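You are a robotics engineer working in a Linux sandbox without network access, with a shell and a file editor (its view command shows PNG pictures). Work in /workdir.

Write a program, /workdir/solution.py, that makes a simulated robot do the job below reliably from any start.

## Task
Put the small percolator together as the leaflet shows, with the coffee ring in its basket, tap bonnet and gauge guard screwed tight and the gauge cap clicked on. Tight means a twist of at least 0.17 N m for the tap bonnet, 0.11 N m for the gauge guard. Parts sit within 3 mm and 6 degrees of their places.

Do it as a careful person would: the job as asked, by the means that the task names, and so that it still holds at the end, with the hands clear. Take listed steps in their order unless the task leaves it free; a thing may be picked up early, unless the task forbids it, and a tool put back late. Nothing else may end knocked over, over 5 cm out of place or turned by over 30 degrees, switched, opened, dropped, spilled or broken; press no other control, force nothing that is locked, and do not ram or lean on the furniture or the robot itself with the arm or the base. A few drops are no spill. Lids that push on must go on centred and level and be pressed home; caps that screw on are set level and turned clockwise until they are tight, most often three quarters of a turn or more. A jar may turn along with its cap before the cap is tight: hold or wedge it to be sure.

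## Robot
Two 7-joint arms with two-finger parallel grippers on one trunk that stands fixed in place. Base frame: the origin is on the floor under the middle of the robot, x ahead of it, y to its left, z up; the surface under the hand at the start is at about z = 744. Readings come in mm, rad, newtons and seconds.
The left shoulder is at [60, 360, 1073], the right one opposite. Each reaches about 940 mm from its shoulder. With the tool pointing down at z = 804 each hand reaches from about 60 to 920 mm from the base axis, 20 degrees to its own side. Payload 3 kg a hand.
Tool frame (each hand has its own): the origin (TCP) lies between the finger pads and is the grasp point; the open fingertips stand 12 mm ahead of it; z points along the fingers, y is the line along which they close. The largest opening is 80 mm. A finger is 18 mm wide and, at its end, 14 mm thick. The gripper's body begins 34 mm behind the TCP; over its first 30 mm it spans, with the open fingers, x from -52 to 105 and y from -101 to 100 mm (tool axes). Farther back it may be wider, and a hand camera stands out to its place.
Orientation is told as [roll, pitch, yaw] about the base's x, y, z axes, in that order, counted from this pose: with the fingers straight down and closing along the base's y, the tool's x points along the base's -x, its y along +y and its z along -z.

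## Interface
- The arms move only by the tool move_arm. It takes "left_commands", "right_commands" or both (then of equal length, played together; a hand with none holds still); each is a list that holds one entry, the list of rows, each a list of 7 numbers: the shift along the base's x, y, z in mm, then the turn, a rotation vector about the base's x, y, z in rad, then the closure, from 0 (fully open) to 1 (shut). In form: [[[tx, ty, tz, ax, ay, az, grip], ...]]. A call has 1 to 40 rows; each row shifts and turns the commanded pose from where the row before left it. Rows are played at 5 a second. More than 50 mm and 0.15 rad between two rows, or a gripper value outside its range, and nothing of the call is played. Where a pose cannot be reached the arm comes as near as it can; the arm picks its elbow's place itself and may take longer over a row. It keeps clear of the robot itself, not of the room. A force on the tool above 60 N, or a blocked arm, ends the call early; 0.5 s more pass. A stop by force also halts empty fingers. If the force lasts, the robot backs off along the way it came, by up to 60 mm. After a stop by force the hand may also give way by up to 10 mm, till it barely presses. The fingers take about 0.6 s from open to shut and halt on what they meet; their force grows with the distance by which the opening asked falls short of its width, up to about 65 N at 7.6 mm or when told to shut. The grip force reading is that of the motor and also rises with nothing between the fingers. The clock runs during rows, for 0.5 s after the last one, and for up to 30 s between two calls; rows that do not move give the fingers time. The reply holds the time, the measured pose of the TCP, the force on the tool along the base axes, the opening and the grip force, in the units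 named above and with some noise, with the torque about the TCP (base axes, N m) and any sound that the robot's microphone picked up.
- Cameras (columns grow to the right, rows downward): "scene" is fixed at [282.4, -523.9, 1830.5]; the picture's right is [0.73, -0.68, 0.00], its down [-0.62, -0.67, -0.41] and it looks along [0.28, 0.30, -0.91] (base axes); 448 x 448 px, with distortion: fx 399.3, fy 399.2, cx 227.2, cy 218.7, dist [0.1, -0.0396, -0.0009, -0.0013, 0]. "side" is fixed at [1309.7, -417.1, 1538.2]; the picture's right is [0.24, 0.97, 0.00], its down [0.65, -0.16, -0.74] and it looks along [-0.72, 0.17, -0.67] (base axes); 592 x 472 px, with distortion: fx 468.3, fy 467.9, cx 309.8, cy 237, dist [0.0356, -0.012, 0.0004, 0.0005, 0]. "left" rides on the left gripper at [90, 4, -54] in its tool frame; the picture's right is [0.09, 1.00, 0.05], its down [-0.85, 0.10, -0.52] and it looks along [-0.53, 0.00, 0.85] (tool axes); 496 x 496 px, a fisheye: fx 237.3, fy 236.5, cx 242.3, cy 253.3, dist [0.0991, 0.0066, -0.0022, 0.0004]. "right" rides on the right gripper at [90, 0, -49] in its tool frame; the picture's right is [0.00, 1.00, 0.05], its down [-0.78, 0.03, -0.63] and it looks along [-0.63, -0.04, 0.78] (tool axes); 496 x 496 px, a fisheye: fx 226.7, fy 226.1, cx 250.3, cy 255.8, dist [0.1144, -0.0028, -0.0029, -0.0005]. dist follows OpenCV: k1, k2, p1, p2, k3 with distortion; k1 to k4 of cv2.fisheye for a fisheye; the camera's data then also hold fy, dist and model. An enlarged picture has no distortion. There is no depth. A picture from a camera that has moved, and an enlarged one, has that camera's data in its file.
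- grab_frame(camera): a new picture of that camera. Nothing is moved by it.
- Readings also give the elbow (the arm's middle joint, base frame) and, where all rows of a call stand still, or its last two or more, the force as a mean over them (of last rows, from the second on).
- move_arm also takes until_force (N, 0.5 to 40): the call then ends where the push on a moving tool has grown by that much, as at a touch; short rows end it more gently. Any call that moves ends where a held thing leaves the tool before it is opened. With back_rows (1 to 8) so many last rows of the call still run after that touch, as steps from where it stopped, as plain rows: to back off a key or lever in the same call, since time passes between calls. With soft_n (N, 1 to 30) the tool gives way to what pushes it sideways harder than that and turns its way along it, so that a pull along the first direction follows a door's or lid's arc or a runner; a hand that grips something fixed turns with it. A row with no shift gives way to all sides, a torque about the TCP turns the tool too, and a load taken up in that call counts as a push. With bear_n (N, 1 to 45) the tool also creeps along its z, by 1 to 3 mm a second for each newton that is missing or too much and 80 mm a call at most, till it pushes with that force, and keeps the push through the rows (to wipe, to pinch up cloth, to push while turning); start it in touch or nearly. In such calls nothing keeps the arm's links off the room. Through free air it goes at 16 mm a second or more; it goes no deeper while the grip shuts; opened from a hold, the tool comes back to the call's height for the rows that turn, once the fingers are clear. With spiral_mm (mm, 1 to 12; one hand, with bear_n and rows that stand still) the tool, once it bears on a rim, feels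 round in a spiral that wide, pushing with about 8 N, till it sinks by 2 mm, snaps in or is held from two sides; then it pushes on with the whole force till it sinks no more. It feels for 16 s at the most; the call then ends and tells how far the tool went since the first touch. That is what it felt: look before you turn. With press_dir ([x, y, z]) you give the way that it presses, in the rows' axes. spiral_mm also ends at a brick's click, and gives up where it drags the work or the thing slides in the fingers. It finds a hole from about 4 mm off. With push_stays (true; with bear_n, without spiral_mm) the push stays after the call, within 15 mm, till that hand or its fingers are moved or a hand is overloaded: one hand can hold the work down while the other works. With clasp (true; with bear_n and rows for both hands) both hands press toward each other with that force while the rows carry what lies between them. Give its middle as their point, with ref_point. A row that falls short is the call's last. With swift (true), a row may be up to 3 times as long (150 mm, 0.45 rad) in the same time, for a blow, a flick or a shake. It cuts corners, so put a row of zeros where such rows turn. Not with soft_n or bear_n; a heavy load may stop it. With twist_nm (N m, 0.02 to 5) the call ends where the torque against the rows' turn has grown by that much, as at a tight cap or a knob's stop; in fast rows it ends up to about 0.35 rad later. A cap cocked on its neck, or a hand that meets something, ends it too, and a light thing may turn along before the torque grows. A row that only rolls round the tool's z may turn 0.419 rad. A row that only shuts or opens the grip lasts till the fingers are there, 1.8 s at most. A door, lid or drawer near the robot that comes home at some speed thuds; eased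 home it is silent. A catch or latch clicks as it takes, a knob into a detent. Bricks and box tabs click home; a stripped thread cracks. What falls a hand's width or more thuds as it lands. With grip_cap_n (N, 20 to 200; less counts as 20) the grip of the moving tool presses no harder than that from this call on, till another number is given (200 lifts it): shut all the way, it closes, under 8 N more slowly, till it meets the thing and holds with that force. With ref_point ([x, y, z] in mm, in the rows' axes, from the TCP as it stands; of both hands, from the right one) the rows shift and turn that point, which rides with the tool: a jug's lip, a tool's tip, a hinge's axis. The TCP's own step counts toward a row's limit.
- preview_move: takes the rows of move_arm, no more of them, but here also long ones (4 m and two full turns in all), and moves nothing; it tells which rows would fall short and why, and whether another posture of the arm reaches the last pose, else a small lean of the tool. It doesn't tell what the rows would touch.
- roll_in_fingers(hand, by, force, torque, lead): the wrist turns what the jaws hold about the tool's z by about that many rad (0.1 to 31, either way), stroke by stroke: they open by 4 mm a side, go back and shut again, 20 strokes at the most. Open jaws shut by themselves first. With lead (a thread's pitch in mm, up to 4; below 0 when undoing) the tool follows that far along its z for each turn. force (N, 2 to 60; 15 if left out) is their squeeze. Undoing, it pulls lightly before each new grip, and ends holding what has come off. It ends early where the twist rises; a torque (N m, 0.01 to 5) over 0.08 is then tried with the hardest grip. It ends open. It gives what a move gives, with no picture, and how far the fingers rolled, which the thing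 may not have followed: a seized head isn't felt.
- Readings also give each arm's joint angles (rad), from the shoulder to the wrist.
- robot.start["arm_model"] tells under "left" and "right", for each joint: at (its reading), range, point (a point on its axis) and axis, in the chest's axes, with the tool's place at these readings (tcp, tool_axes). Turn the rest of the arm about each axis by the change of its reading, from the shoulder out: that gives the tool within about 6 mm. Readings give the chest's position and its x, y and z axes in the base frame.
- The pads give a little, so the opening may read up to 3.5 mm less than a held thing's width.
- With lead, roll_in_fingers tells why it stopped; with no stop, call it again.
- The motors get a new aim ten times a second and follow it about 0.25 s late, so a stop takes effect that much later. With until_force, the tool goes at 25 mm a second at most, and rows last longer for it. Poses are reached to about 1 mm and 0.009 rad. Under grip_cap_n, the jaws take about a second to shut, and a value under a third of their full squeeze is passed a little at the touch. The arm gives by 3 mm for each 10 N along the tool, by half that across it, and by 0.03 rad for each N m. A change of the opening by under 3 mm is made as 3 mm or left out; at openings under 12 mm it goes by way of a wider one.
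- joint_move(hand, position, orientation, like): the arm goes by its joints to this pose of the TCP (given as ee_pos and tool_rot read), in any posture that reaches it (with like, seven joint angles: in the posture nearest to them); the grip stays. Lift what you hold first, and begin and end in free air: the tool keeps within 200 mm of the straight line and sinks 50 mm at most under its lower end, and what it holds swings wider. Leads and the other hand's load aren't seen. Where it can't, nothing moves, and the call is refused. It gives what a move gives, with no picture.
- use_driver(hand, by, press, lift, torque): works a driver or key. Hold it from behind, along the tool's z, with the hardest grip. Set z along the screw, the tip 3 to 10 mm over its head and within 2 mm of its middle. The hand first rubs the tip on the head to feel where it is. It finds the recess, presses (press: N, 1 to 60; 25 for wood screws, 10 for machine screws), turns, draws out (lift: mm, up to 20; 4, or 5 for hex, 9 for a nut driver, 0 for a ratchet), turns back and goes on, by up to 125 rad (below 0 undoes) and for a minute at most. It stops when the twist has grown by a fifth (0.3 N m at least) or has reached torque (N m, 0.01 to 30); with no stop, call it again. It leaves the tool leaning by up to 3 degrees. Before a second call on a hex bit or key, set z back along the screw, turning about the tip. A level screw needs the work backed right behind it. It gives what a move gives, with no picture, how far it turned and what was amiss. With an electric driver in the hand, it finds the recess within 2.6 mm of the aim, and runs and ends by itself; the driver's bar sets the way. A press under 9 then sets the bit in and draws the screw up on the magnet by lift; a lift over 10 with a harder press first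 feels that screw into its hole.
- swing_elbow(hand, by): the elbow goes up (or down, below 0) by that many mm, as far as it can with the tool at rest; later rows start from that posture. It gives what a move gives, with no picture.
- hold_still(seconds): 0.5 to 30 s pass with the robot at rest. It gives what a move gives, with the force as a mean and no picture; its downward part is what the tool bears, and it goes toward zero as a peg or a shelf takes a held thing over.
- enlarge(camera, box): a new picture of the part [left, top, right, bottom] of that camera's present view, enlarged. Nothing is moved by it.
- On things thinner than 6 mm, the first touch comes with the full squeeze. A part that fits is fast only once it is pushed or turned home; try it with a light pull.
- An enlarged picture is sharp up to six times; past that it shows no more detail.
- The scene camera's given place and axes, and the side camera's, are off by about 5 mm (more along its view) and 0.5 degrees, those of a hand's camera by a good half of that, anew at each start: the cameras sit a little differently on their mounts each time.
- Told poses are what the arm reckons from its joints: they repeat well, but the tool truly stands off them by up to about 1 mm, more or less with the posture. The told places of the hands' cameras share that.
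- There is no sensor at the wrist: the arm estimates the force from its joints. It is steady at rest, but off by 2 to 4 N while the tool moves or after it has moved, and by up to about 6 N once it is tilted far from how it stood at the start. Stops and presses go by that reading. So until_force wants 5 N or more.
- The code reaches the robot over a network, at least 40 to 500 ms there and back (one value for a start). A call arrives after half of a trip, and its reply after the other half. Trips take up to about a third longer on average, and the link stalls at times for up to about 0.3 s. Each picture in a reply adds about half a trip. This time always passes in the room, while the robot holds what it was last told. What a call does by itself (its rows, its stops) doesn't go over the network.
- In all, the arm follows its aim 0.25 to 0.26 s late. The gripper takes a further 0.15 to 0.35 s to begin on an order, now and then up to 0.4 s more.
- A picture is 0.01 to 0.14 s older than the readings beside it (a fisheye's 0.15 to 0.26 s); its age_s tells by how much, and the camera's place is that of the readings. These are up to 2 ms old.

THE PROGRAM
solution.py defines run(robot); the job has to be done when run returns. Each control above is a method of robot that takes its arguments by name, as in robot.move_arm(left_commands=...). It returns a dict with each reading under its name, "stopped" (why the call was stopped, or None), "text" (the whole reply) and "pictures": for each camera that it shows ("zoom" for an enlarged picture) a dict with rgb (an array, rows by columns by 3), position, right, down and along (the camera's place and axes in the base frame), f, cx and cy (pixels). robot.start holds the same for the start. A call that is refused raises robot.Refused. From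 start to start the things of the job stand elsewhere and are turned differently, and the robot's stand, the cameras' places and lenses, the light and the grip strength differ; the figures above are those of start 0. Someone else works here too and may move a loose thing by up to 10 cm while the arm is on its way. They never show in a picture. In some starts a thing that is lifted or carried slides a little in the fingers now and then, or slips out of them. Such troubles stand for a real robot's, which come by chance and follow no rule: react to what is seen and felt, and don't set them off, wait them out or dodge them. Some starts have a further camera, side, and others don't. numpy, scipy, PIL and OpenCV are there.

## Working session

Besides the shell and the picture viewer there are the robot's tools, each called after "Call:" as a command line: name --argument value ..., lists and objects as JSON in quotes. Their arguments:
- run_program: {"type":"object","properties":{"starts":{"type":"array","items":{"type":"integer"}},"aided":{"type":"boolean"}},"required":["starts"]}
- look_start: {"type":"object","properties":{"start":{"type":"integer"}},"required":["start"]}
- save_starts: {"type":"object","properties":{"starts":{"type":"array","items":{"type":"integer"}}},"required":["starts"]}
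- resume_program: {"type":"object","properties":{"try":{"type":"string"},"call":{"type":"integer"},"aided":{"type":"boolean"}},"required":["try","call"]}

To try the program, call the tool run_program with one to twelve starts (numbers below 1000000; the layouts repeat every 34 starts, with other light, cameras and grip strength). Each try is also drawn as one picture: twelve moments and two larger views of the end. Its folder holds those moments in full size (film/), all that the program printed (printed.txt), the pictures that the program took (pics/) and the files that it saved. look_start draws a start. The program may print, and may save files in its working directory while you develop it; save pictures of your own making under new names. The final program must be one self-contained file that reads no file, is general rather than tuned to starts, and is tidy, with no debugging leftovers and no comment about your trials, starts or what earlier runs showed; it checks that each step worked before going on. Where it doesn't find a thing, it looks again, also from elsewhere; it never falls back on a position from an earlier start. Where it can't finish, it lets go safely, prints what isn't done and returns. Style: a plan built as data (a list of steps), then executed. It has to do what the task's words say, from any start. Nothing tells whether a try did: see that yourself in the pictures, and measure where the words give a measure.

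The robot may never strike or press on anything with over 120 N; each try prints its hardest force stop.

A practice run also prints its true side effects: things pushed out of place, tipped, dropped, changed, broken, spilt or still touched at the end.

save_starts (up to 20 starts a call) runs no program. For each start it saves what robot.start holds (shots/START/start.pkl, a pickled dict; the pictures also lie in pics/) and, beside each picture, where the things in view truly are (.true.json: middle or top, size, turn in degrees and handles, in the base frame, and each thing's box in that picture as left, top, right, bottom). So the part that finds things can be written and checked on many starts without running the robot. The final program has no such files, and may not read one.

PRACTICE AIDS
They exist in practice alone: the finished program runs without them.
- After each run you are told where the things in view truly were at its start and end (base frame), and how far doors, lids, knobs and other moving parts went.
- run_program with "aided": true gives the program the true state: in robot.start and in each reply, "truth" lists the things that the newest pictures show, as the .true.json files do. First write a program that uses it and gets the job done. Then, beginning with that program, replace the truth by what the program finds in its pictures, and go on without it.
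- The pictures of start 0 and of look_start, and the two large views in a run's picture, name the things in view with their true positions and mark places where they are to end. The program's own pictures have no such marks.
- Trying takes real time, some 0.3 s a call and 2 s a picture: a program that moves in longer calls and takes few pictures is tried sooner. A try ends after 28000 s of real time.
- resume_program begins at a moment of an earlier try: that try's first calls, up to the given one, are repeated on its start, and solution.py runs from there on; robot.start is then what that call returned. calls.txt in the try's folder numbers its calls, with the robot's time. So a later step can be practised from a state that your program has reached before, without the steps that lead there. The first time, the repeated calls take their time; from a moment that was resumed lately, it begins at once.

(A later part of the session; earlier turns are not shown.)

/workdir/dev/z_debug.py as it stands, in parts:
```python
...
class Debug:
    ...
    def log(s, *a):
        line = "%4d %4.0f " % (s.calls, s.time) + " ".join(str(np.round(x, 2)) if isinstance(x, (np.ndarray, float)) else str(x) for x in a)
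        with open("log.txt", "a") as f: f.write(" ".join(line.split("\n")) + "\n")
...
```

Call:
run_program --starts '[43,49,41,59,39,46,38,44]' --aided true

```text
start 43: the program ran to its end; ended at 227 s after 147 calls; force stops 0; side effects: none; picture: runs/023_start43/film.png
truly, at the start (base frame, mm): pump stem middle [731.0, -142.0, 813.0], turned -84.0 degrees; stem spring middle [673.0, -162.0, 746.0], turned -134.0 degrees; coffee basket middle [698.0, -7.0, 762.0], turned 90.0 degrees; coffee filter ring middle [507.0, -521.0, 747.0], turned -29.0 degrees; spreader plate middle [590.0, -106.0, 746.0], turned 1.0 degrees; percolator lid middle [563.0, -682.0, 761.0], turned 36.0 degrees; tap seat cup middle [714.0, -93.0, 757.0], turned 5.0 degrees; tap spring middle [745.0, -106.0, 745.0], turned 47.0 degrees; sight tube middle [605.0, -552.0, 801.0], turned -123.0 degrees; tap bonnet middle [568.0, 66.0, 754.0], turned 86.0 degrees; gauge guard middle [656.0, -565.0, 800.0], turned 162.0 degrees; gauge cap middle [410.0, -647.0, 750.0], turned 82.0 degrees; basket tray middle [652.0, -47.0, 740.0], turned -97.0 degrees; small percolator middle [692.0, -357.0, 846.0], turned -73.0 degrees
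truly, at the end (base frame, mm): pump stem middle [718.0, -349.0, 871.0], turned -85.0 degrees; stem spring middle [717.0, -349.0, 874.0], turned -130.0 degrees; coffee basket middle [718.0, -349.0, 907.0], turned 89.0 degrees; coffee filter ring middle [715.0, -344.0, 894.0], turned -12.0 degrees; spreader plate middle [590.0, -106.0, 746.0], turned 1.0 degrees; percolator lid middle [563.0, -682.0, 761.0], turned 36.0 degrees; tap seat cup middle [714.0, -93.0, 757.0], turned 5.0 degrees; tap spring middle [745.0, -106.0, 745.0], turned 47.0 degrees; sight tube middle [605.0, -552.0, 801.0], turned -123.0 degrees; tap bonnet middle [568.0, 66.0, 754.0], turned 86.0 degrees; gauge guard middle [656.0, -565.0, 800.0], turned 162.0 degrees; gauge cap middle [410.0, -647.0, 750.0], turned 82.0 degrees; lid tray middle [546.0, -608.0, 746.0], turned -120.0 degrees
Stopped: neither hand can bring the coffee ring to its place. Not done: fit coffee ring, fit spreader plate, fit lid, fit seat cup, fit tap spring, fit bonnet, screw bonnet, fit gauge guard, screw gauge guard, fit sight tube, fit gauge cap

start 49: the program ran to its end; ended at 274 s after 177 calls; force stops 0; side effects: none; picture: runs/023_start49/film.png
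truly, at the start (base frame, mm): pump stem middle [752.0, 236.0, 817.0], turned 164.0 degrees; stem spring middle [683.0, 225.0, 750.0], turned -146.0 degrees; coffee basket middle [732.0, 366.0, 767.0], turned 178.0 degrees; coffee filter ring middle [663.0, -207.0, 751.0], turned 148.0 degrees; spreader plate middle [600.0, 266.0, 750.0], turned 76.0 degrees; percolator lid middle [768.0, -322.0, 766.0], turned 48.0 degrees; tap seat cup middle [634.0, 409.0, 761.0], turned 164.0 degrees; tap spring middle [605.0, 395.0, 749.0], turned -158.0 degrees; sight tube middle [759.0, -167.0, 806.0], turned 27.0 degrees; tap bonnet middle [549.0, 403.0, 760.0], turned -51.0 degrees; gauge guard middle [829.0, -160.0, 805.0], turned -38.0 degrees; gauge cap middle [622.0, -292.0, 754.0], turned -16.0 degrees; basket tray middle [664.0, 323.0, 744.0], turned -91.0 degrees; small percolator middle [760.0, 21.0, 851.0], turned -76.0 degrees; lid tray middle [739.0, -269.0, 750.0], turned -84.0 degrees
truly, at the end (base frame, mm): pump stem middle [787.0, 29.0, 875.0], turned 165.0 degrees; stem spring middle [787.0, 29.0, 879.0], turned 141.0 degrees; coffee basket middle [787.0, 29.0, 912.0], turned 177.0 degrees; coffee filter ring middle [782.0, 31.0, 899.0], turned -179.0 degrees; spreader plate middle [600.0, 266.0, 750.0], turned 76.0 degrees; percolator lid middle [768.0, -323.0, 766.0], turned 48.0 degrees; tap seat cup middle [634.0, 409.0, 761.0], turned 164.0 degrees; tap spring middle [605.0, 395.0, 749.0], turned -158.0 degrees; sight tube middle [807.0, -206.0, 748.0], turned -69.0 degrees; tap bonnet middle [549.0, 403.0, 760.0], turned -50.0 degrees; gauge guard middle [829.0, -160.0, 805.0], turned -38.0 degrees; gauge cap middle [622.0, -292.0, 754.0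], turned -16.0 degrees
Stopped: neither hand can bring the coffee ring to its place. Not done: fit coffee ring, fit spreader plate, fit lid, fit seat cup, fit tap spring, fit bonnet, screw bonnet, fit gauge guard, screw gauge guard, fit sight tube, fit gauge cap

start 41: the program ran to its end; ended at 318 s after 189 calls; force stops 0; side effects: none; picture: runs/023_start41/film.png
truly, at the start (base frame, mm): pump stem middle [748.0, -145.0, 823.0], turned -103.0 degrees; stem spring middle [836.0, -59.0, 752.0], turned -7.0 degrees; coffee basket middle [764.0, -1.0, 772.0], turned -95.0 degrees; coffee filter ring middle [591.0, -499.0, 757.0], turned -47.0 degrees; spreader plate middle [615.0, -89.0, 756.0], turned 150.0 degrees; percolator lid middle [611.0, -676.0, 771.0], turned -126.0 degrees; tap seat cup middle [804.0, 108.0, 763.0], turned -15.0 degrees; tap spring middle [557.0, 80.0, 751.0], turned 144.0 degrees; sight tube middle [670.0, -530.0, 811.0], turned -161.0 degrees; tap bonnet middle [666.0, 31.0, 764.0], turned -13.0 degrees; gauge guard middle [744.0, -579.0, 810.0], turned -23.0 degrees; gauge cap middle [478.0, -604.0, 760.0], turned 69.0 degrees; small percolator middle [720.0, -358.0, 856.0], turned -61.0 degrees; lid tray middle [606.0, -609.0, 756.0], turned -123.0 degrees; basket tray middle [683.0, -40.0, 750.0], turned -105.0 degrees
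truly, at the end (base frame, mm): pump stem middle [745.0, -346.0, 881.0], turned -104.0 degrees; stem spring middle [744.0, -346.0, 885.0], turned -16.0 degrees; coffee basket middle [745.0, -346.0, 917.0], turned -97.0 degrees; coffee filter ring middle [747.0, -348.0, 905.0], turned -147.0 degrees; spreader plate middle [615.0, -89.0, 756.0], turned 150.0 degrees; percolator lid middle [611.0, -676.0, 771.0], turned -126.0 degrees; tap seat cup middle [804.0, 108.0, 763.0], turned -15.0 degrees; tap spring middle [557.0, 80.0, 751.0], turned 144.0 degrees; sight tube middle [670.0, -530.0, 811.0], turned -161.0 degrees; tap bonnet middle [666.0, 31.0, 764.0], turned -13.0 degrees; gauge guard middle [744.0, -579.0, 810.0], turned -23.0 degrees; gauge cap middle [478.0, -604.0, 760.0], turned 69.0 degrees; lid tray middle [606.0, -609.0, 756.0], turned -123.0 degrees
Stopped: neither hand can bring the coffee ring to its place. Not done: fit coffee ring, fit spreader plate, fit lid, fit seat cup, fit tap spring, fit bonnet, screw bonnet, fit gauge guard, screw gauge guard, fit sight tube, fit gauge cap

start 59: the program ran to its end; ended at 1479 s after 973 calls; force stops 0; side effects: none; picture: runs/023_start59/film.png
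truly, at the start (base frame, mm): pump stem middle [796.0, -68.0, 813.0], turned -119.0 degrees; stem spring middle [869.0, -115.0, 742.0], turned 65.0 degrees; coffee basket middle [792.0, 82.0, 763.0], turned -81.0 degrees; coffee filter ring middle [614.0, -483.0, 747.0], turned 47.0 degrees; spreader plate middle [659.0, 12.0, 746.0], turned -71.0 degrees; percolator lid middle [715.0, -626.0, 762.0], turned 39.0 degrees; tap seat cup middle [694.0, 126.0, 757.0], turned -97.0 degrees; tap spring middle [680.0, 164.0, 745.0], turned -22.0 degrees; sight tube middle [700.0, -501.0, 802.0], turned -66.0 degrees; tap bonnet middle [651.0, 116.0, 766.0], turned 148.0 degrees; gauge guard middle [779.0, -487.0, 801.0], turned 165.0 degrees; gauge cap middle [545.0, -611.0, 750.0], turned -15.0 degrees; small percolator middle [753.0, -291.0, 847.0], turned -37.0 degrees; lid tray middle [667.0, -574.0, 746.0], turned -97.0 degrees
truly, at the end (base frame, mm): pump stem middle [768.0, -271.0, 871.0], turned -120.0 degrees; stem spring middle [768.0, -270.0, 875.0], turned 7.0 degrees; coffee basket middle [768.0, -271.0, 908.0], turned 7.0 degrees; coffee filter ring middle [768.0, -272.0, 895.0], turned 45.0 degrees; spreader plate middle [767.0, -270.0, 934.0], turned -73.0 degrees; percolator lid middle [769.0, -270.0, 975.0], turned 38.0 degrees; tap seat cup middle [687.0, -372.0, 827.0], turned -100.0 degrees; tap spring middle [687.0, -372.0, 831.0], turned -3.0 degrees; sight tube middle [791.0, -386.0, 888.0], turned -66.0 degrees; tap bonnet middle [687.0, -372.0, 851.0], turned 147.0 degrees; gauge guard middle [791.0, -387.0, 879.0], turned -67.0 degrees; gauge cap middle [680.0, -549.0, 750.0], turned -16.0 degrees
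Stopped: the pot is not where it was. Not done: fit gauge cap

start 39: the program ran to its end; ended at 142 s after 139 calls; force stops 0; side effects: none; picture: runs/023_start39/film.png
truly, at the start (base frame, mm): pump stem middle [678.0, 51.0, 809.0], turned 94.0 degrees; stem spring middle [503.0, 267.0, 742.0], turned -36.0 degrees; coffee basket middle [689.0, 202.0, 759.0], turned -142.0 degrees; coffee filter ring middle [495.0, -335.0, 743.0], turned 62.0 degrees; spreader plate middle [576.0, 109.0, 742.0], turned 118.0 degrees; percolator lid middle [550.0, -474.0, 758.0], turned -40.0 degrees; tap seat cup middle [576.0, 318.0, 750.0], turned -140.0 degrees; sight tube middle [614.0, -359.0, 798.0], turned 1.0 degrees; tap bonnet middle [529.0, 240.0, 762.0], turned 129.0 degrees; gauge guard middle [677.0, -369.0, 797.0], turned 144.0 degrees; gauge cap middle [415.0, -443.0, 746.0], turned 103.0 degrees; small percolator middle [597.0, -102.0, 843.0], turned -135.0 degrees; lid tray middle [546.0, -421.0, 742.0], turned -113.0 degrees; basket tray middle [628.0, 153.0, 736.0], turned -91.0 degrees
truly, at the end (base frame, mm): pump stem middle [616.0, -121.0, 868.0], turned 94.0 degrees; stem spring middle [514.0, 244.0, 742.0], turned -82.0 degrees; coffee basket middle [694.0, 201.0, 759.0], turned -143.0 degrees; coffee filter ring middle [495.0, -335.0, 743.0], turned 62.0 degrees; spreader plate middle [580.0, 111.0, 742.0], turned 117.0 degrees; percolator lid middle [550.0, -474.0, 758.0], turned -40.0 degrees; tap seat cup middle [576.0, 318.0, 750.0], turned -140.0 degrees; sight tube middle [614.0, -359.0, 798.0], turned 1.0 degrees; tap bonnet middle [542.0, 232.0, 762.0], turned 153.0 degrees; gauge guard middle [677.0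, -369.0, 797.0], turned 144.0 degrees; gauge cap middle [415.0, -443.0, 746.0], turned 103.0 degrees
Stopped: neither hand can bring the stem spring to its place. Not done: fit stem spring, fit basket, fit coffee ring, fit spreader plate, fit lid, fit seat cup, fit tap spring, fit bonnet, screw bonnet, fit gauge guard, screw gauge guard, fit sight tube, fit gauge cap

start 46: the program ran to its end; ended at 941 s after 563 calls; force stops 0; side effects: none; picture: runs/023_start46/film.png
truly, at the start (base frame, mm): pump stem middle [686.0, 118.0, 812.0], turned 107.0 degrees; stem spring middle [634.0, 125.0, 745.0], turned 75.0 degrees; coffee basket middle [648.0, 242.0, 761.0], turned 26.0 degrees; coffee filter ring middle [561.0, -397.0, 746.0], turned -83.0 degrees; spreader plate middle [527.0, 159.0, 745.0], turned 109.0 degrees; percolator lid middle [715.0, -453.0, 760.0], turned 81.0 degrees; tap seat cup middle [464.0, 319.0, 756.0], turned 53.0 degrees; tap spring middle [497.0, 319.0, 744.0], turned 85.0 degrees; sight tube middle [663.0, -345.0, 800.0], turned -49.0 degrees; tap bonnet middle [500.0, 260.0, 753.0], turned 26.0 degrees; gauge guard middle [707.0, -320.0, 799.0], turned -123.0 degrees; gauge cap middle [563.0, -557.0, 749.0], turned -94.0 degrees; basket tray middle [592.0, 198.0, 739.0], turned -87.0 degrees; small percolator middle [705.0, -124.0, 845.0], turned -45.0 degrees; lid tray middle [657.0, -449.0, 745.0], turned -77.0 degrees
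truly, at the end (base frame, mm): pump stem middle [724.0, -110.0, 870.0], turned 108.0 degrees; stem spring middle [724.0, -109.0, 874.0], turned -7.0 degrees; coffee basket middle [724.0, -110.0, 906.0], turned 28.0 degrees; coffee filter ring middle [723.0, -110.0, 894.0], turned -82.0 degrees; spreader plate middle [724.0, -110.0, 933.0], turned 98.0 degrees; percolator lid middle [724.0, -109.0, 973.0], turned 80.0 degrees; tap seat cup middle [635.0, -204.0, 826.0], turned -129.0 degrees; tap spring middle [635.0, -204.0, 830.0], turned 173.0 degrees; sight tube middle [736.0, -228.0, 886.0], turned -49.0 degrees; tap bonnet middle [634.0, -204.0, 850.0], turned -179.0 degrees; gauge guard middle [737.0, -228.0, 877.0], turned -63.0 degrees; gauge cap middle [737.0, -228.0, 944.0], turned -45.0 degrees

start 38: the program ran to its end; ended at 182 s after 139 calls; force stops 0; side effects: none; picture: runs/023_start38/film.png
truly, at the start (base frame, mm): pump stem middle [672.0, 83.0, 828.0], turned 34.0 degrees; stem spring middle [641.0, 52.0, 761.0], turned 168.0 degrees; coffee basket middle [676.0, 194.0, 777.0], turned -53.0 degrees; coffee filter ring middle [588.0, -414.0, 762.0], turned -168.0 degrees; spreader plate middle [558.0, 83.0, 761.0], turned 76.0 degrees; percolator lid middle [739.0, -463.0, 776.0], turned -83.0 degrees; tap seat cup middle [640.0, 304.0, 768.0], turned 22.0 degrees; tap spring middle [776.0, 118.0, 756.0], turned -148.0 degrees; sight tube middle [697.0, -326.0, 816.0], turned -166.0 degrees; tap bonnet middle [562.0, 199.0, 769.0], turned 151.0 degrees; gauge guard middle [753.0, -326.0, 815.0], turned -152.0 degrees; gauge cap middle [622.0, -518.0, 765.0], turned -149.0 degrees; basket tray middle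 [614.0, 137.0, 755.0], turned -91.0 degrees; small percolator middle [731.0, -143.0, 861.0], turned -32.0 degrees; percolator leaflet middle [929.0, 243.0, 882.0], turned -81.0 degrees; lid tray middle [691.0, -453.0, 761.0], turned -71.0 degrees
truly, at the end (base frame, mm): pump stem middle [746.0, -119.0, 886.0], turned 35.0 degrees; stem spring middle [746.0, -119.0, 890.0], turned 179.0 degrees; coffee basket middle [746.0, -119.0, 922.0], turned -68.0 degrees; coffee filter ring middle [752.0, -121.0, 910.0], turned 180.0 degrees; spreader plate middle [561.0, 82.0, 761.0], turned 76.0 degrees; percolator lid middle [739.0, -463.0, 776.0], turned -83.0 degrees; tap seat cup middle [640.0, 304.0, 768.0], turned 22.0 degrees; tap spring middle [776.0, 118.0, 756.0], turned -148.0 degrees; sight tube middle [697.0, -326.0, 816.0], turned -166.0 degrees; tap bonnet middle [562.0, 199.0, 769.0], turned 151.0 degrees; gauge guard middle [753.0, -326.0, 815.0], turned -152.0 degrees; gauge cap middle [622.0, -518.0, 765.0], turned -149.0 degrees
Stopped: neither hand can bring the coffee ring to its place. Not done: fit coffee ring, fit spreader plate, fit lid, fit seat cup, fit tap spring, fit bonnet, screw bonnet, fit gauge guard, screw gauge guard, fit sight tube, fit gauge cap

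start 44: the program ran to its end; ended at 271 s after 189 calls; force stops 0; side effects: none; picture: runs/023_start44/film.png
truly, at the start (base frame, mm): pump stem middle [744.0, 17.0, 827.0], turned -106.0 degrees; stem spring middle [584.0, 214.0, 760.0], turned -16.0 degrees; coffee basket middle [768.0, 152.0, 776.0], turned -159.0 degrees; coffee filter ring middle [570.0, -365.0, 761.0], turned -153.0 degrees; spreader plate middle [613.0, 82.0, 760.0], turned -17.0 degrees; percolator lid middle [623.0, -530.0, 775.0], turned 41.0 degrees; tap seat cup middle [493.0, 192.0, 767.0], turned 26.0 degrees; tap spring middle [696.0, 40.0, 759.0], turned 113.0 degrees; sight tube middle [650.0, -366.0, 815.0], turned 47.0 degrees; tap bonnet middle [662.0, 182.0, 768.0], turned -30.0 degrees; gauge guard middle [736.0, -409.0, 814.0], turned -32.0 degrees; gauge cap middle [502.0, -475.0, 764.0], turned 142.0 degrees; basket tray middle [686.0, 126.0, 754.0], turned -108.0 degrees; small percolator middle [703.0, -178.0, 860.0], turned -99.0 degrees
truly, at the end (base frame, mm): pump stem middle [730.0, -183.0, 885.0], turned -106.0 degrees; stem spring middle [730.0, -182.0, 889.0], turned -19.0 degrees; coffee basket middle [731.0, -182.0, 921.0], turned -129.0 degrees; coffee filter ring middle [728.0, -185.0, 909.0], turned -167.0 degrees; spreader plate middle [613.0, 82.0, 760.0], turned -17.0 degrees; percolator lid middle [623.0, -530.0, 775.0], turned 41.0 degrees; tap seat cup middle [493.0, 192.0, 767.0], turned 26.0 degrees; tap spring middle [696.0, 40.0, 759.0], turned 113.0 degrees; sight tube middle [650.0, -366.0, 815.0], turned 47.0 degrees; tap bonnet middle [662.0, 182.0, 768.0], turned -30.0 degrees; gauge guard middle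 [736.0, -409.0, 814.0], turned -32.0 degrees; gauge cap middle [502.0, -475.0, 764.0], turned 142.0 degrees
Stopped: neither hand can bring the coffee ring to its place. Not done: fit coffee ring, fit spreader plate, fit lid, fit seat cup, fit tap spring, fit bonnet, screw bonnet, fit gauge guard, screw gauge guard, fit sight tube, fit gauge cap
```

```bash
cd /workdir && for s in 43 49 41 59 46 38 44; do echo == $s; awk '/STEP fit coffee/,/STEP fit spreader/' runs/023_start$s/log.txt | grep -B6 -A3 "lowered" | grep "travel\|lowered\|TRUE\|held\|>" | cut -c1-330 | sed 's/  */ /g'; awk '/STEP fit coffee/,/STEP fit spreader/' runs/023_start$s/log.txt | grep -A20 "lowered" | grep "inspect\|  off\|TRUE" | tail -3| cut -c1-130 | sed 's/  */ /g'; done; grep -h "commanded" runs/023_start46/log.txt | head -1
```

```text
== 43
 133 203 held coffee ring m 0.70 s 0.81 d [ 0.1 -0. -0.2] lean 0.5 err [ 0.9 -0.5 1.2] #87
 135 203 travel right [ 717.55 -317.57 969.59] [-0. 0. -1.]
 137 206 held coffee ring m 0.74 s 0.80 d [ 0. -0. 0.1] lean 0.4 err [ 1.2 -0.6 0.6] #89
 138 210 lowered to 207.06 floor 206.81 off [-0.29 -0.3 ] F [ 0.3 -1.5 -1.1]
 139 210 held coffee ring m 0.80 s 0.81 d [ 0.1 0. -0. ] lean 0.4 err [ 0.4 -0.5 0.7] #92
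 139 210 TRUE [ 1.3 -0.05 206. ] tilt 1 yaw -28.0 pot [ 719.25 -348.67 734. ] -73.0
 146 216 inspect coffee ring m 0.57 s 0.87 d [-2.8 5.2 -1.3] lean 0.4 err [ 0.9 0. -0.5] #96
 146 216 off [ 1.1 -5.83 -1.3 ] 0.42
 146 216 TRUE [ 2.7 -5.71 151. ] tilt 0 yaw -12.0 pot [ 719.25 -348.67 734. ] -73.0
== 49
 124 196 held coffee ring m 0.67 s 0.83 d [-0. 0. -0.3] lean 0.5 err [ 0.5 -0.4 0.2] #78
 126 196 travel right [769.53 1.55 974.19] [150. -0. -9.]
 128 200 held coffee ring m 0.77 s 0.82 d [-0. -0.1 0.1] lean 0.2 err [ 0.9 -0.7 0.3] #80
 129 204 lowered to 206.03 floor 206.18 off [0.12 0.07] F [-0.1 0.5 -0.7]
 130 204 held coffee ring m 0.72 s 0.82 d [0. 0.1 0. ] lean 0.2 err [0.9 0.3 0.1] #83
 130 204 TRUE [ -0.36 -0.02 207. ] tilt 1 yaw 148.0 pot [787.65 27.89 738. ] -76.0
 163 248 held coffee ring m 0.43 s 0.82 d [-0. -0.1 0. ] lean 0.3 err [0.3 0.3 0.1] #101
 165 248 travel right [756.19 35.13 976.4 ] [75. -0. 8.]
 167 252 held coffee ring m 0.53 s 0.83 d [ 0. -0. 0.2] lean 0.3 err [ 0.5 -0.3 1.1] #103
 168 256 lowered to 206.77 floor 206.18 off [-0.42 -0.02] F [-0.9 0.5 -0.4]
 169 256 held coffee ring m 0.54 s 0.83 d [ 0.1 -0. -0.1] lean 0.5 err [ 0.1 -0.1 0.8] #106
 169 256 TRUE [ 1.58 -0.5 224. ] tilt 180 yaw -178.0 pot [787.65 27.89 738. ] -76.0
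 176 261 inspect coffee ring m 0.69 s 0.92 d [-4.7 3.9 -1. ] lean 0.9 err [-0.2 1. -0.4] #110
 176 261 off [ 3.6 -4.89 -1.01] 0.94
 176 261 TRUE [ 4.73 -4.38 170. ] tilt 180 yaw -179.0 pot [787.65 27.89 738. ] -76.0
== 41
 175 294 held coffee ring m 0.59 s 0.81 d [ 0. -0. -0.1] lean 0.5 err [ 0.7 -1.4 0.1] #120
 177 294 travel right [ 736.94 -315.6 978.94] [15. 1. -1.]
 179 298 held coffee ring m 0.68 s 0.82 d [0. 0. 0.2] lean 0.1 err [ 0.2 -0.7 0.3] #122
 180 301 lowered to 208.65 floor 208.01 off [-0.16 0.07] F [-0.4 -0.8 0.8]
 181 301 held coffee ring m 0.66 s 0.81 d [ 0. 0. -0.] lean 0.2 err [ 0.6 -1.1 -0. ] #125
 181 301 TRUE [ 1.69 1.14 208. ] tilt 1 yaw -139.0 pot [ 744.93 -344.18 744. ] -61.0
 188 307 inspect coffee ring m 0.61 s 0.95 d [ 3. -2.6 -1.8] lean 0.1 err [ 0.3 -1.1 -2.2] #129
 188 307 off [-1.39 3.75 -1.79] 0.09
 188 307 TRUE [ 0.04 4.34 152. ] tilt 0 yaw -147.0 pot [ 744.93 -344.18 744. ] -61.0
== 59
 137 233 held coffee ring m 0.58 s 0.82 d [-0.1 0. -0.1] lean 0.4 err [ 0.9 -0. 0.2] #86
 139 233 travel right [ 742.23 -284.88 971.02] [120. 0. -1.]
 141 236 held coffee ring m 0.72 s 0.81 d [ 0.2 -0.1 0.1] lean 0.5 err [0.6 0.2 0.9] #88
 142 240 lowered to 207.71 floor 207.55 off [-0.5 0.29] F [-0.3 -4.1 0.4]
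 143 240 held coffee ring m 0.69 s 0.80 d [-0. 0.1 0. ] lean 0.1 err [ 0.4 -0.4 1.2] #91
 143 240 TRUE [ 2.7 -0.66 207. ] tilt 1 yaw 46.0 pot [ 770.15 -268.24 734. ] -37.0
 147 242 inspect coffee ring m 0.77 s 0.89 d [-1.1 -0.5 -1.6] lean 0.5 err [ 0.3 0.2 -1. ] #93
 147 242 off [ 1.05 -0.59 -1.64] 0.48
 147 242 TRUE [ 2.7 -0.66 152. ] tilt 0 yaw 46.0 pot [ 770.15 -268.24 734. ] -37.0
== 46
 156 224 held coffee ring m 0.69 s 0.81 d [ 0.1 -0. 0. ] lean 0.3 err [0.2 0.2 1.2] #100
 158 224 travel right [739.29 -77.32 967.9 ] [-30. 0. -1.]
 160 227 held coffee ring m 0.70 s 0.81 d [-0. 0.1 0.1] lean 0.2 err [-0.7 -0.1 0.8] #102
 161 230 lowered to 208.26 floor 208.6 off [ 0.47 -0.18] F [ 1.2 -2.4 -1.1]
 162 230 held coffee ring m 0.74 s 0.81 d [ 0. 0.1 -0. ] lean 0.6 err [-0.5 -0.2 0.4] #105
 162 230 TRUE [ 1.63 0. 208. ] tilt 1 yaw -83.0 pot [ 725.15 -103.85 733. ] -45.0
 166 234 inspect coffee ring m 0.67 s 0.91 d [-0.1 -1.2 -1.1] lean 0.3 err [-0.5 -0.6 -2. ] #107
 166 234 off [ 0.88 0.76 -1.13] 0.28
 166 234 TRUE [ 1.63 0. 152. ] tilt 0 yaw -83.0 pot [ 725.15 -103.85 733. ] -45.0
== 38
 124 160 held coffee ring m 0.68 s 0.80 d [ 0.1 -0.1 -0.1] lean 0.3 err [ 1.2 -0.3 0.5] #87
 126 160 travel right [ 775.54 -111.42 986.05] [-75. 1. -1.]
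 128 163 held coffee ring m 0.71 s 0.80 d [ 0. -0.1 0.2] lean 0.4 err [ 0.8 -0.7 0.5] #89
 129 166 lowered to 208.28 floor 208.49 off [ 0.05 -0.65] F [0.4 0.2 0.8]
 130 166 held coffee ring m 0.75 s 0.80 d [-0.1 0.3 0. ] lean 0.6 err [ 0.5 -0.1 0.7] #92
 130 166 TRUE [ 0.2 0. 208. ] tilt 1 yaw -168.0 pot [ 746.1 -118.83 749. ] -32.0
 137 170 inspect coffee ring m 0.75 s 0.91 d [ 7. -2.7 -1.3] lean 0.5 err [ 0.2 -0.7 -1.8] #96
 137 170 off [-1.46 7.36 -1.33] 0.47
 137 170 TRUE [ -1.29 6.15 152. ] tilt 0 yaw 180.0 pot [ 746.1 -118.83 749. ] -32.0
== 44
 175 248 held coffee ring m 0.72 s 0.80 d [-0. 0.1 -0. ] lean 0.1 err [-0.2 -0.2 -0.5] #98
 177 248 travel right [ 703.44 -199.47 981.82] [120. 0. -1.]
 179 250 held coffee ring m 0.76 s 0.80 d [ 0. -0.1 0. ] lean 0.3 err [ 0.1 -0.9 -0.6] #100
 180 254 lowered to 208.83 floor 208.22 off [ 0.08 -0.03] F [-3.2 0.1 0.6]
 181 254 held coffee ring m 0.77 s 0.80 d [0. 0.1 0.1] lean 0.4 err [ 0.3 -1.2 -0.8] #103
 181 254 TRUE [ 0.89 1.7 208. ] tilt 1 yaw -167.0 pot [ 731.15 -182.46 748. ] -99.0
 188 258 inspect coffee ring m 0.68 s 0.95 d [-2. -2.3 -2.1] lean 0.1 err [ 1. 0.1 -2.6] #107
 188 258 off [ 1.65 2.6 -2.06] 0.07
 188 258 TRUE [ 2.71 3. 152. ] tilt 0 yaw -167.0 pot [ 731.15 -182.46 748. ] -99.0
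 210  299    > move_arm stopped in row 13 (right hand): the force on the tool changed by as much as was asked; the commanded pose now lies on the row's line, as far along as the tool got
```

```bash
cd /workdir && cat > lg.sh <<'E'
# usage: lg.sh run from to [grep -v pattern]
awk -v a=$2 -v b=$3 '$1>=a && $1<=b' runs/$1/log.txt | grep -v "${4:-XXXX}" | sed 's/  */ /g; s/the force on the tool changed.*/touch/; s/\[ /[/g; s/ \]/]/g' | cut -c1-150
E
cat > sm.sh <<'E'
for d in "$@"; do echo "== $d"; grep "STEP\|TROUBLE\|BLOCK\|NOT\|FIND\|heard\|twisted\|limit\|Traceback" $d/log.txt | sed 's/  */ /g; s/STEP fit //; s/STEP //' | cut -c1-120 | awk '{$2=""; printf "%s |", $0} END {print ""}'; done
E
sh sm.sh runs/023_start*; sh lg.sh 023_start39 60 139 "refine basket tray"
```

```text
== runs/023_start38
0  survey |32  pump stem |58  stem spring |83  basket |109  coffee ring |137  NOT SEATED |137  TROUBLE neither hand can bring the coffee ring to its place |137  TROUBLE neither hand can bring the coffee ring to its place |137  TROUBLE neither hand can bring the coffee ring to its place |137  TROUBLE neither hand can bring the coffee ring to its place |137  TROUBLE neither hand can bring the coffee ring to its place |137  TROUBLE neither hand can bring the coffee ring to its place |137  TROUBLE neither hand can bring the coffee ring to its place |137  TROUBLE neither hand can bring the coffee ring to its place |137  TROUBLE neither hand can bring the coffee ring to its place |
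== runs/023_start39
0  survey |63  FIND pump stem [625.1 151.87 730.44] 300 |70  pump stem |94  stem spring |107  TROUBLE the stem spring is not between the fingers |108  FIND stem spring [501.8 268.6 756.4] 180.0 |137  TROUBLE neither hand can bring the stem spring to its place |137  TROUBLE neither hand can bring the stem spring to its place |137  TROUBLE neither hand can bring the stem spring to its place |137  TROUBLE neither hand can bring the stem spring to its place |137  TROUBLE neither hand can bring the stem spring to its place |137  TROUBLE neither hand can bring the stem spring to its place |137  TROUBLE neither hand can bring the stem spring to its place |137  TROUBLE neither hand can bring the stem spring to its place |137  TROUBLE neither hand can bring the stem spring to its place |
== runs/023_start41
0  survey |29  pump stem |54  stem spring |111  basket |137  coffee ring |153  TROUBLE the pot is not where it was |188  NOT SEATED |188  TROUBLE neither hand can bring the coffee ring to its place |188  TROUBLE neither hand can bring the coffee ring to its place |188  TROUBLE neither hand can bring the coffee ring to its place |188  TROUBLE neither hand can bring the coffee ring to its place |188  TROUBLE neither hand can bring the coffee ring to its place |188  TROUBLE neither hand can bring the coffee ring to its place |188  TROUBLE neither hand can bring the coffee ring to its place |188  TROUBLE neither hand can bring the coffee ring to its place |
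== runs/023_start43
0  survey |40  FIND bonnet [651.8 -48.52 735.02] 300 |45  pump stem |68  stem spring |93  basket |119  coffee ring |146  NOT SEATED |146  TROUBLE neither hand can bring the coffee ring to its place |146  TROUBLE neither hand can bring the coffee ring to its place |146  TROUBLE neither hand can bring the coffee ring to its place |146  TROUBLE neither hand can bring the coffee ring to its place |146  TROUBLE neither hand can bring the coffee ring to its place |146  TROUBLE neither hand can bring the coffee ring to its place |146  TROUBLE neither hand can bring the coffee ring to its place |146  TROUBLE neither hand can bring the coffee ring to its place |146  TROUBLE neither hand can bring the coffee ring to its place |
== runs/023_start44
0  survey |42  FIND seat cup [683.78 124.61 748.63] 300 |45  pump stem |70  stem spring |78  FIND tap spring [694.32 39.12 752.27] 120.0 |104  basket |126  TROUBLE the basket cannot reach its place as it lies in the fingers |162  coffee ring |188  NOT SEATED |188  TROUBLE neither hand can bring the coffee ring to its place |188  TROUBLE neither hand can bring the coffee ring to its place |188  TROUBLE neither hand can bring the coffee ring to its place |188  TROUBLE neither hand can bring the coffee ring to its place |188  TROUBLE neither hand can bring the coffee ring to its place |188  TROUBLE neither hand can bring the coffee ring to its place |188  TROUBLE neither hand can bring the coffee ring to its place |188  TROUBLE neither hand can bring the coffee ring to its place |188  TROUBLE neither hand can bring the coffee ring to its place |
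== runs/023_start46
0  survey |58  FIND gauge guard [ 654.69 -446.81 732.4 ] 300 |62  pump stem |85  stem spring |114  basket |139  coffee ring |166  spreader plate |192  lid |219  seat cup |248  twisted [-6. 6.] to 72.33 F [-0.3 0.3 12.1] gap 3.8 |252  tap spring |292  bonnet |325  screw bonnet 0.17 |409  gauge guard |430  screw gauge guard 0.11 |512  sight tube |534  gauge cap |556  > move_arm None heard: snap |
== runs/023_start49
0  survey |35  pump stem |58  stem spring |85  basket |108  coffee ring |137  NOT SEATED |137  FIND coffee ring [786.83 28.71 890.32] 180.0 |140  > move_arm None heard: thud |176  NOT SEATED |176  TROUBLE neither hand can bring the coffee ring to its place |176  TROUBLE neither hand can bring the coffee ring to its place |176  TROUBLE neither hand can bring the coffee ring to its place |176  TROUBLE neither hand can bring the coffee ring to its place |176  TROUBLE neither hand can bring the coffee ring to its place |176  TROUBLE neither hand can bring the coffee ring to its place |176  TROUBLE neither hand can bring the coffee ring to its place |176  TROUBLE neither hand can bring the coffee ring to its place |
== runs/023_start59
0  survey |27  pump stem |49  stem spring |94  basket |123  coffee ring |147  spreader plate |176  lid |204  seat cup |229  twisted [-15. 15.] to 72.99 F [ 0.8 -0.7 6.4] gap 3.7 |233  tap spring |287  bonnet |313  screw bonnet 0.17 |417  gauge guard |432  TROUBLE the pot is not where it was |454  TROUBLE the pot is not where it was |476  TROUBLE the pot is not where it was |498  TROUBLE the pot is not where it was |520  TROUBLE the pot is not where it was |542  TROUBLE the pot is not where it was |564  TROUBLE the pot is not where it was |587  TROUBLE the pot is not where it was |609  TROUBLE the pot is not where it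 was |638  screw gauge guard 0.11 |720  sight tube |740  gauge cap |756  TROUBLE the pot is not where it was |779  TROUBLE the pot is not where it was |802  TROUBLE the pot is not where it was |825  TROUBLE the pot is not where it was |848  TROUBLE the pot is not where it was |871  TROUBLE the pot is not where it was |894  TROUBLE the pot is not where it was |917  TROUBLE the pot is not where it was |940  TROUBLE the pot is not where it was |963  TROUBLE the pot is not where it was |
 60 36 examine gauge cap m 0.14 s 0.57 d [0.8 0.7 -0.] lean 0.0 err [-115.8 -5. -3.6] #46
 61 36 examine gauge cap m 0.16 s 0.79 d [-0.2 -2.3 -0.1] lean 85.9 err [71.5 47.3 3.4] #47
 62 36 examine gauge cap m 0.19 s 1.00 d [1.1 -0.4 -0.6] lean 78.2 err [-6.9 1. 2.6] #48
 63 36 examine gauge cap m 0.21 s 1.00 d [0.9 0.7 -0.5] lean 80.4 err [-6.6 0.1 2.7] #49
 63 36 FIND pump stem [625.1 151.87 730.44] 300
 63 36 travel left [475.55 149.57 965.44] [-0. 0. 0.]
 66 48 examine pump stem m 0.52 s 0.96 d [2.5 -0. -0.2] lean 0.0 err [1.3 -0.7 0.2] #50
 67 48 examine pump stem m 0.12 s 0.80 d [0.8 0.4 0.] lean 0.0 err [-59.2 -60.6 -3.6] #51
 68 48 examine pump stem m 0.13 s 0.43 d [-2. 1.3 -0.3] lean 99.4 err [124.1 254.6 -66.2] #52
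 69 48 examine pump stem m 0.16 s 0.99 d [3.1 2.7 0.2] lean 90.8 err [31.6 -40.7 -65.1] #53
 70 48 examine pump stem m 0.29 s 0.98 d [4.5 -1.8 0.8] lean 92.0 err [149.3 29.1 -64.4] #54
 70 48 SCENE table 730.44 percolator [-2.4 0.4 0.4] basket tray [-2.9 -1.1 0.4] lid tray [-3.1 1.2 -0.7] leaflet [860. 115. 730.] basket [-1.8 -0.2 -0
 70 48 STEP fit pump stem
 70 48 plan left direct [-75. 0. 0.] [-75. 0. -0.] 4.2
 71 53 travel left [679.29 50.3 916.18] [-75. 0. 0.]
 73 56 suspect tap spring m 0.48 s 1.00 d [0.4 1.7 0.1] lean 0.0 err [-1.8 2.1 0.4] #56
 74 56 examine tap spring m 0.80 s 1.00 d [1.4 1.2 -0.2] lean 0.0 err [-0.8 1.6 0.2] #57
 75 56 refine pump stem m 0.60 s 0.96 d [-1.8 0.8 -0.5] lean 0.0 err [-0.5 0.1 -0.4] #58
 75 56 plan left direct [-75. 0. 0.] [-75. 0. -0.] 1.19
 77 60 at pump stem m 0.54 s 0.87 d [0.1 0. -0.1] lean 0.0 err [-0.1 -0.5 -0.4] #59
 78 62 shut gap 9.0 miss [0. -0.39 0.28]
 79 62 held pump stem m 0.53 s 0.96 d [0.1 0. 0.] lean 0.2 err [0.3 -0.6 -1.5] #60
 81 68 travel left [614.72 -121.38 998.85] [-75. 0. -0.]
 84 72 held pump stem m 0.57 s 1.00 d [0. -0. -0.2] lean 0.3 err [0.1 -0.2 -1.5] #61
 86 72 pot percolator m 0.56 s 0.90 d [-1.1 1. -0.4] lean 0.0 err [-2.1 -1.2 0.1] #62
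 86 72 travel left [615.43 -120.15 956.72] [-75. 0. -0.]
 88 74 held pump stem m 0.58 s 1.00 d [-0.6 0. 0.4] lean 0.5 err [-0.6 -0.3 -0.5] #63
 88 74 pot percolator m 0.43 s 0.21 d [-0.1 -0.4 0.9] lean 0.0 err [-2.2 -1.6 0.9] #64
 89 78 lowered to 60.93 floor 59.5 off [0.69 -0.11] F [-1.8 -0.8 2.2]
 90 78 held pump stem m 0.55 s 0.67 d [-0.1 -0.2 -0.4] lean 1.5 err [-0.5 -0.9 -1.9] #65
 90 78 TRUE [1.63 -0. 63.] tilt 0 yaw 94.0 pot [617.15 -122.15 730.] -135.0
 94 81 pot percolator m 0.49 s 0.94 d [0.2 0.3 -0.6] lean 0.0 err [-2. -1.3 0.3] #66
 94 81 inspect pump stem m 0.49 s 0.79 d [-0.4 0.3 0.] lean 0.2 err [-1. 0.8 -0.7] #67
 94 81 off [0.5 0.06 0.01] 0.2
 94 81 TRUE [1.63 -0. 63.] tilt 0 yaw 94.0 pot [617.15 -122.15 730.] -135.0
 94 81 STEP fit stem spring
 94 81 plan left direct [-60. 0. 15.] [-45. 0. 15.] 12.02
 95 85 travel left [499.42 268.51 915.44] [-60. 0. 15.]
 98 90 suspect stem spring m 0.44 s 0.98 d [1.6 0.6 0.1] lean 0.0 err [-1.5 1.3 0.4] #69
 99 90 examine stem spring m 0.75 s 0.99 d [1.7 0.8 -0.3] lean 0.0 err [-1.4 1.5 0.1] #70
 99 90 travel left [499.42 268.51 810.44] [-60. 0. 15.]
 101 92 suspect spreader plate m 0.40 s 0.72 d [0.1 1. -0.7] lean 0.0 err [-2.2 1.3 -0.1] #72
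 102 92 examine spreader plate m 0.40 s 0.72 d [2.4 -0.8 -2.1] lean 0.0 err [0.2 -0.5 -1.5] #73
 102 92 suspect stem spring m 0.46 s 0.97 d [0.5 -1.2 0.1] lean 0.0 err [-0.9 0.2 0.2] #74
 103 92 examine stem spring m 0.72 s 0.98 d [0.8 -0.8 -0.2] lean 0.0 err [-0.6 0.6 -0.1] #75
 104 92 refine stem spring m 0.69 s 0.97 d [0. -0.2 -0.1] lean 0.0 err [-0.6 0.5 -0.3] #76
 104 92 plan left direct [-60. 0. 15.] [-45. 0. 15.] 9.18
 106 98 at stem spring m 0.58 s 0.98 d [-0.2 0.1 0.2] lean 0.0 err [-0.9 -0.2 -0.1] #77
 107 101 shut gap 0.0 miss [0.01 0.21 -0.24]
 107 101 TROUBLE the stem spring is not between the fingers
 108 102 FIND stem spring [501.8 268.6 756.4] 180.0
 108 102 travel left [544.56 189.94 965.44] [-60. 0. 0.]
 111 105 examine stem spring m 0.26 s 0.47 d [-0.3 0.7 -0.] lean 0.0 err [64.2 -132.3 0.4] #78
 112 105 examine stem spring m 0.10 s 1.00 d [-1.2 -0.5 0.1] lean 0.0 err [-115.9 -2.1 -3.5] #79
 113 105 examine stem spring m 0.07 s 1.00 d [-0.7 1.7 0.] lean 0.0 err [-81.7 -78.1 -3.5] #80
 114 105 examine stem spring m 0.25 s 1.00 d [-0.4 -1.5 -0.1] lean 81.0 err [-77.1 -65.5 -2.6] #81
 115 105 examine stem spring m 0.25 s 1.00 d [0.8 0.5 -0.2] lean 81.3 err [-78.4 -71.7 -2.7] #82
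 116 105 examine stem spring m 0.22 s 1.00 d [3.2 1.7 -0.3] lean 88.7 err [-135.7 17.2 -3.2] #83
 116 105 travel left [442.23 367.18 1065.44] [-60. 0. 0.]
 119 111 examine stem spring m 0.09 s 1.00 d [-0.1 0.5 -0.] lean 0.0 err [-281.4 119.9 -3.6] #84
 120 111 examine stem spring m 0.09 s 1.00 d [1.4 -0.4 -0.] lean 0.0 err [-68.5 259.4 -3.6] #85
 121 111 examine stem spring m 0.13 s 1.00 d [0.8 -1.1 0.] lean 0.0 err [-104.8 160.8 -3.6] #86
 122 111 examine stem spring m 0.25 s 0.44 d [-1.7 -0.8 -0.2] lean 96.3 err [232.2 -5. 1.2] #87
 123 111 examine stem spring m 0.47 s 1.00 d [5. 7.3 -0.4] lean 102.2 err [-101.5 -160.6 -3.1] #88
 124 111 examine stem spring m 0.43 s 1.00 d [3.5 -1. 0.] lean 101.9 err [-102.1 -162.7 -2.5] #89
 132 111 examine stem spring m 0.56 s 0.55 d [-0.4 -2.2 0.] lean 0.0 err [-1.7 2.9 0.5] #90
 133 111 examine stem spring m 0.11 s 1.00 d [0.1 -1. 0.] lean 0.0 err [-209.4 111.9 -3.6] #91
 134 111 examine stem spring m 0.09 s 1.00 d [0.8 0.7 -0.] lean 0.0 err [-83.3 264.3 -3.6] #92
 135 111 examine stem spring m 0.31 s 1.00 d [-0.7 -5.2 -0.] lean 97.6 err [-32. 180.3 -2.8] #93
 136 111 examine stem spring m 0.38 s 1.00 d [1.5 -4.2 0.4] lean 105.1 err [-104.7 -175.5 -2.5] #94
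 137 111 examine stem spring m 0.33 s 1.00 d [-0.9 -4.7 0.1] lean 103.0 err [-34.7 164.6 -2.7] #95
 137 111 TROUBLE neither hand can bring the stem spring to its place
 137 111 TROUBLE neither hand can bring the stem spring to its place
 137 111 TROUBLE neither hand can bring the stem spring to its place
 137 111 TROUBLE neither hand can bring the stem spring to its place
 137 111 TROUBLE neither hand can bring the stem spring to its place
 137 111 TROUBLE neither hand can bring the stem spring to its place
 137 111 TROUBLE neither hand can bring the stem spring to its place
 137 111 TROUBLE neither hand can bring the stem spring to its place
 137 111 TROUBLE neither hand can bring the stem spring to its place
 139 142 END
```

```bash
cd /workdir && cat dbg.py | head -40; SIZE=380 CROP=150 python3 dbg.py 023_start39:76,77,90
```

```text
from lib import *
def P(f): return None if f is None else Pose(*f)
class Run:
    def __init__(s,d):
        s.d=d if d.startswith('runs') else glob.glob(f'runs/{d}')[0]
        s.views,s.fits=load(s.d+'/debug.pkl')
        num=lambda g:int(os.path.basename(g).split('_')[0])
        s.files=sorted([g for g in glob.glob(s.d+'/pics/*.png') if num(g)],key=num)
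    def view(s,i,extra=()):
        meta,mount,gap,tool,tr,n=s.views[i]
        f=s.files[n-1]
        v=View({**meta,'rgb':cv2.imread(f)[:,:,::-1].copy()},P(mount),[(hand_shape(gap),P(tool))]+[(SHAPES[a],P(b)) for a,b in extra])
        v.tool,v.gap,v.truth=P(tool),gap,world_of(tr) if tr else {}
        return v
    def fitting(s,k):
        tag,name,(guess,vs,doubt,things,about,reach),pose,match=s.fits[k]
        return Fitting(SHAPES[name],P(guess),[s.view(i,e) for i,e in vs],doubt,[(SHAPES[a],P(b)) for a,b in things],P(about)),reach,P(pose)
    def pic(s,k,crop=25,pose=None,which=-1,bare=False):
        F,reach,p=s.fitting(k); v=F.views[which]
        im=draw(v,[] if bare else [(F.shape,pose or p)],1,F.things,crop).copy()
        cv2.putText(im,f'#{k} {s.fits[k][0]} {s.fits[k][4]:.2f}',(3,14),0,.5,(0,255,255),1); return im
if __name__=='__main__':
    ims=[]; crop=int(os.environ.get('CROP',40)); size=int(os.environ.get('SIZE',330))
    for a in sys.argv[1:]:
        d,ks=a.split(':'); r=Run(d)
        ims+=[r.pic(int(k.rstrip('b')),crop,bare=k.endswith('b')) for k in ks.split(',')]
    mont(ims,'v/dbg.png',min(len(ims),int(os.environ.get('COLS',4))),(size,size))
```

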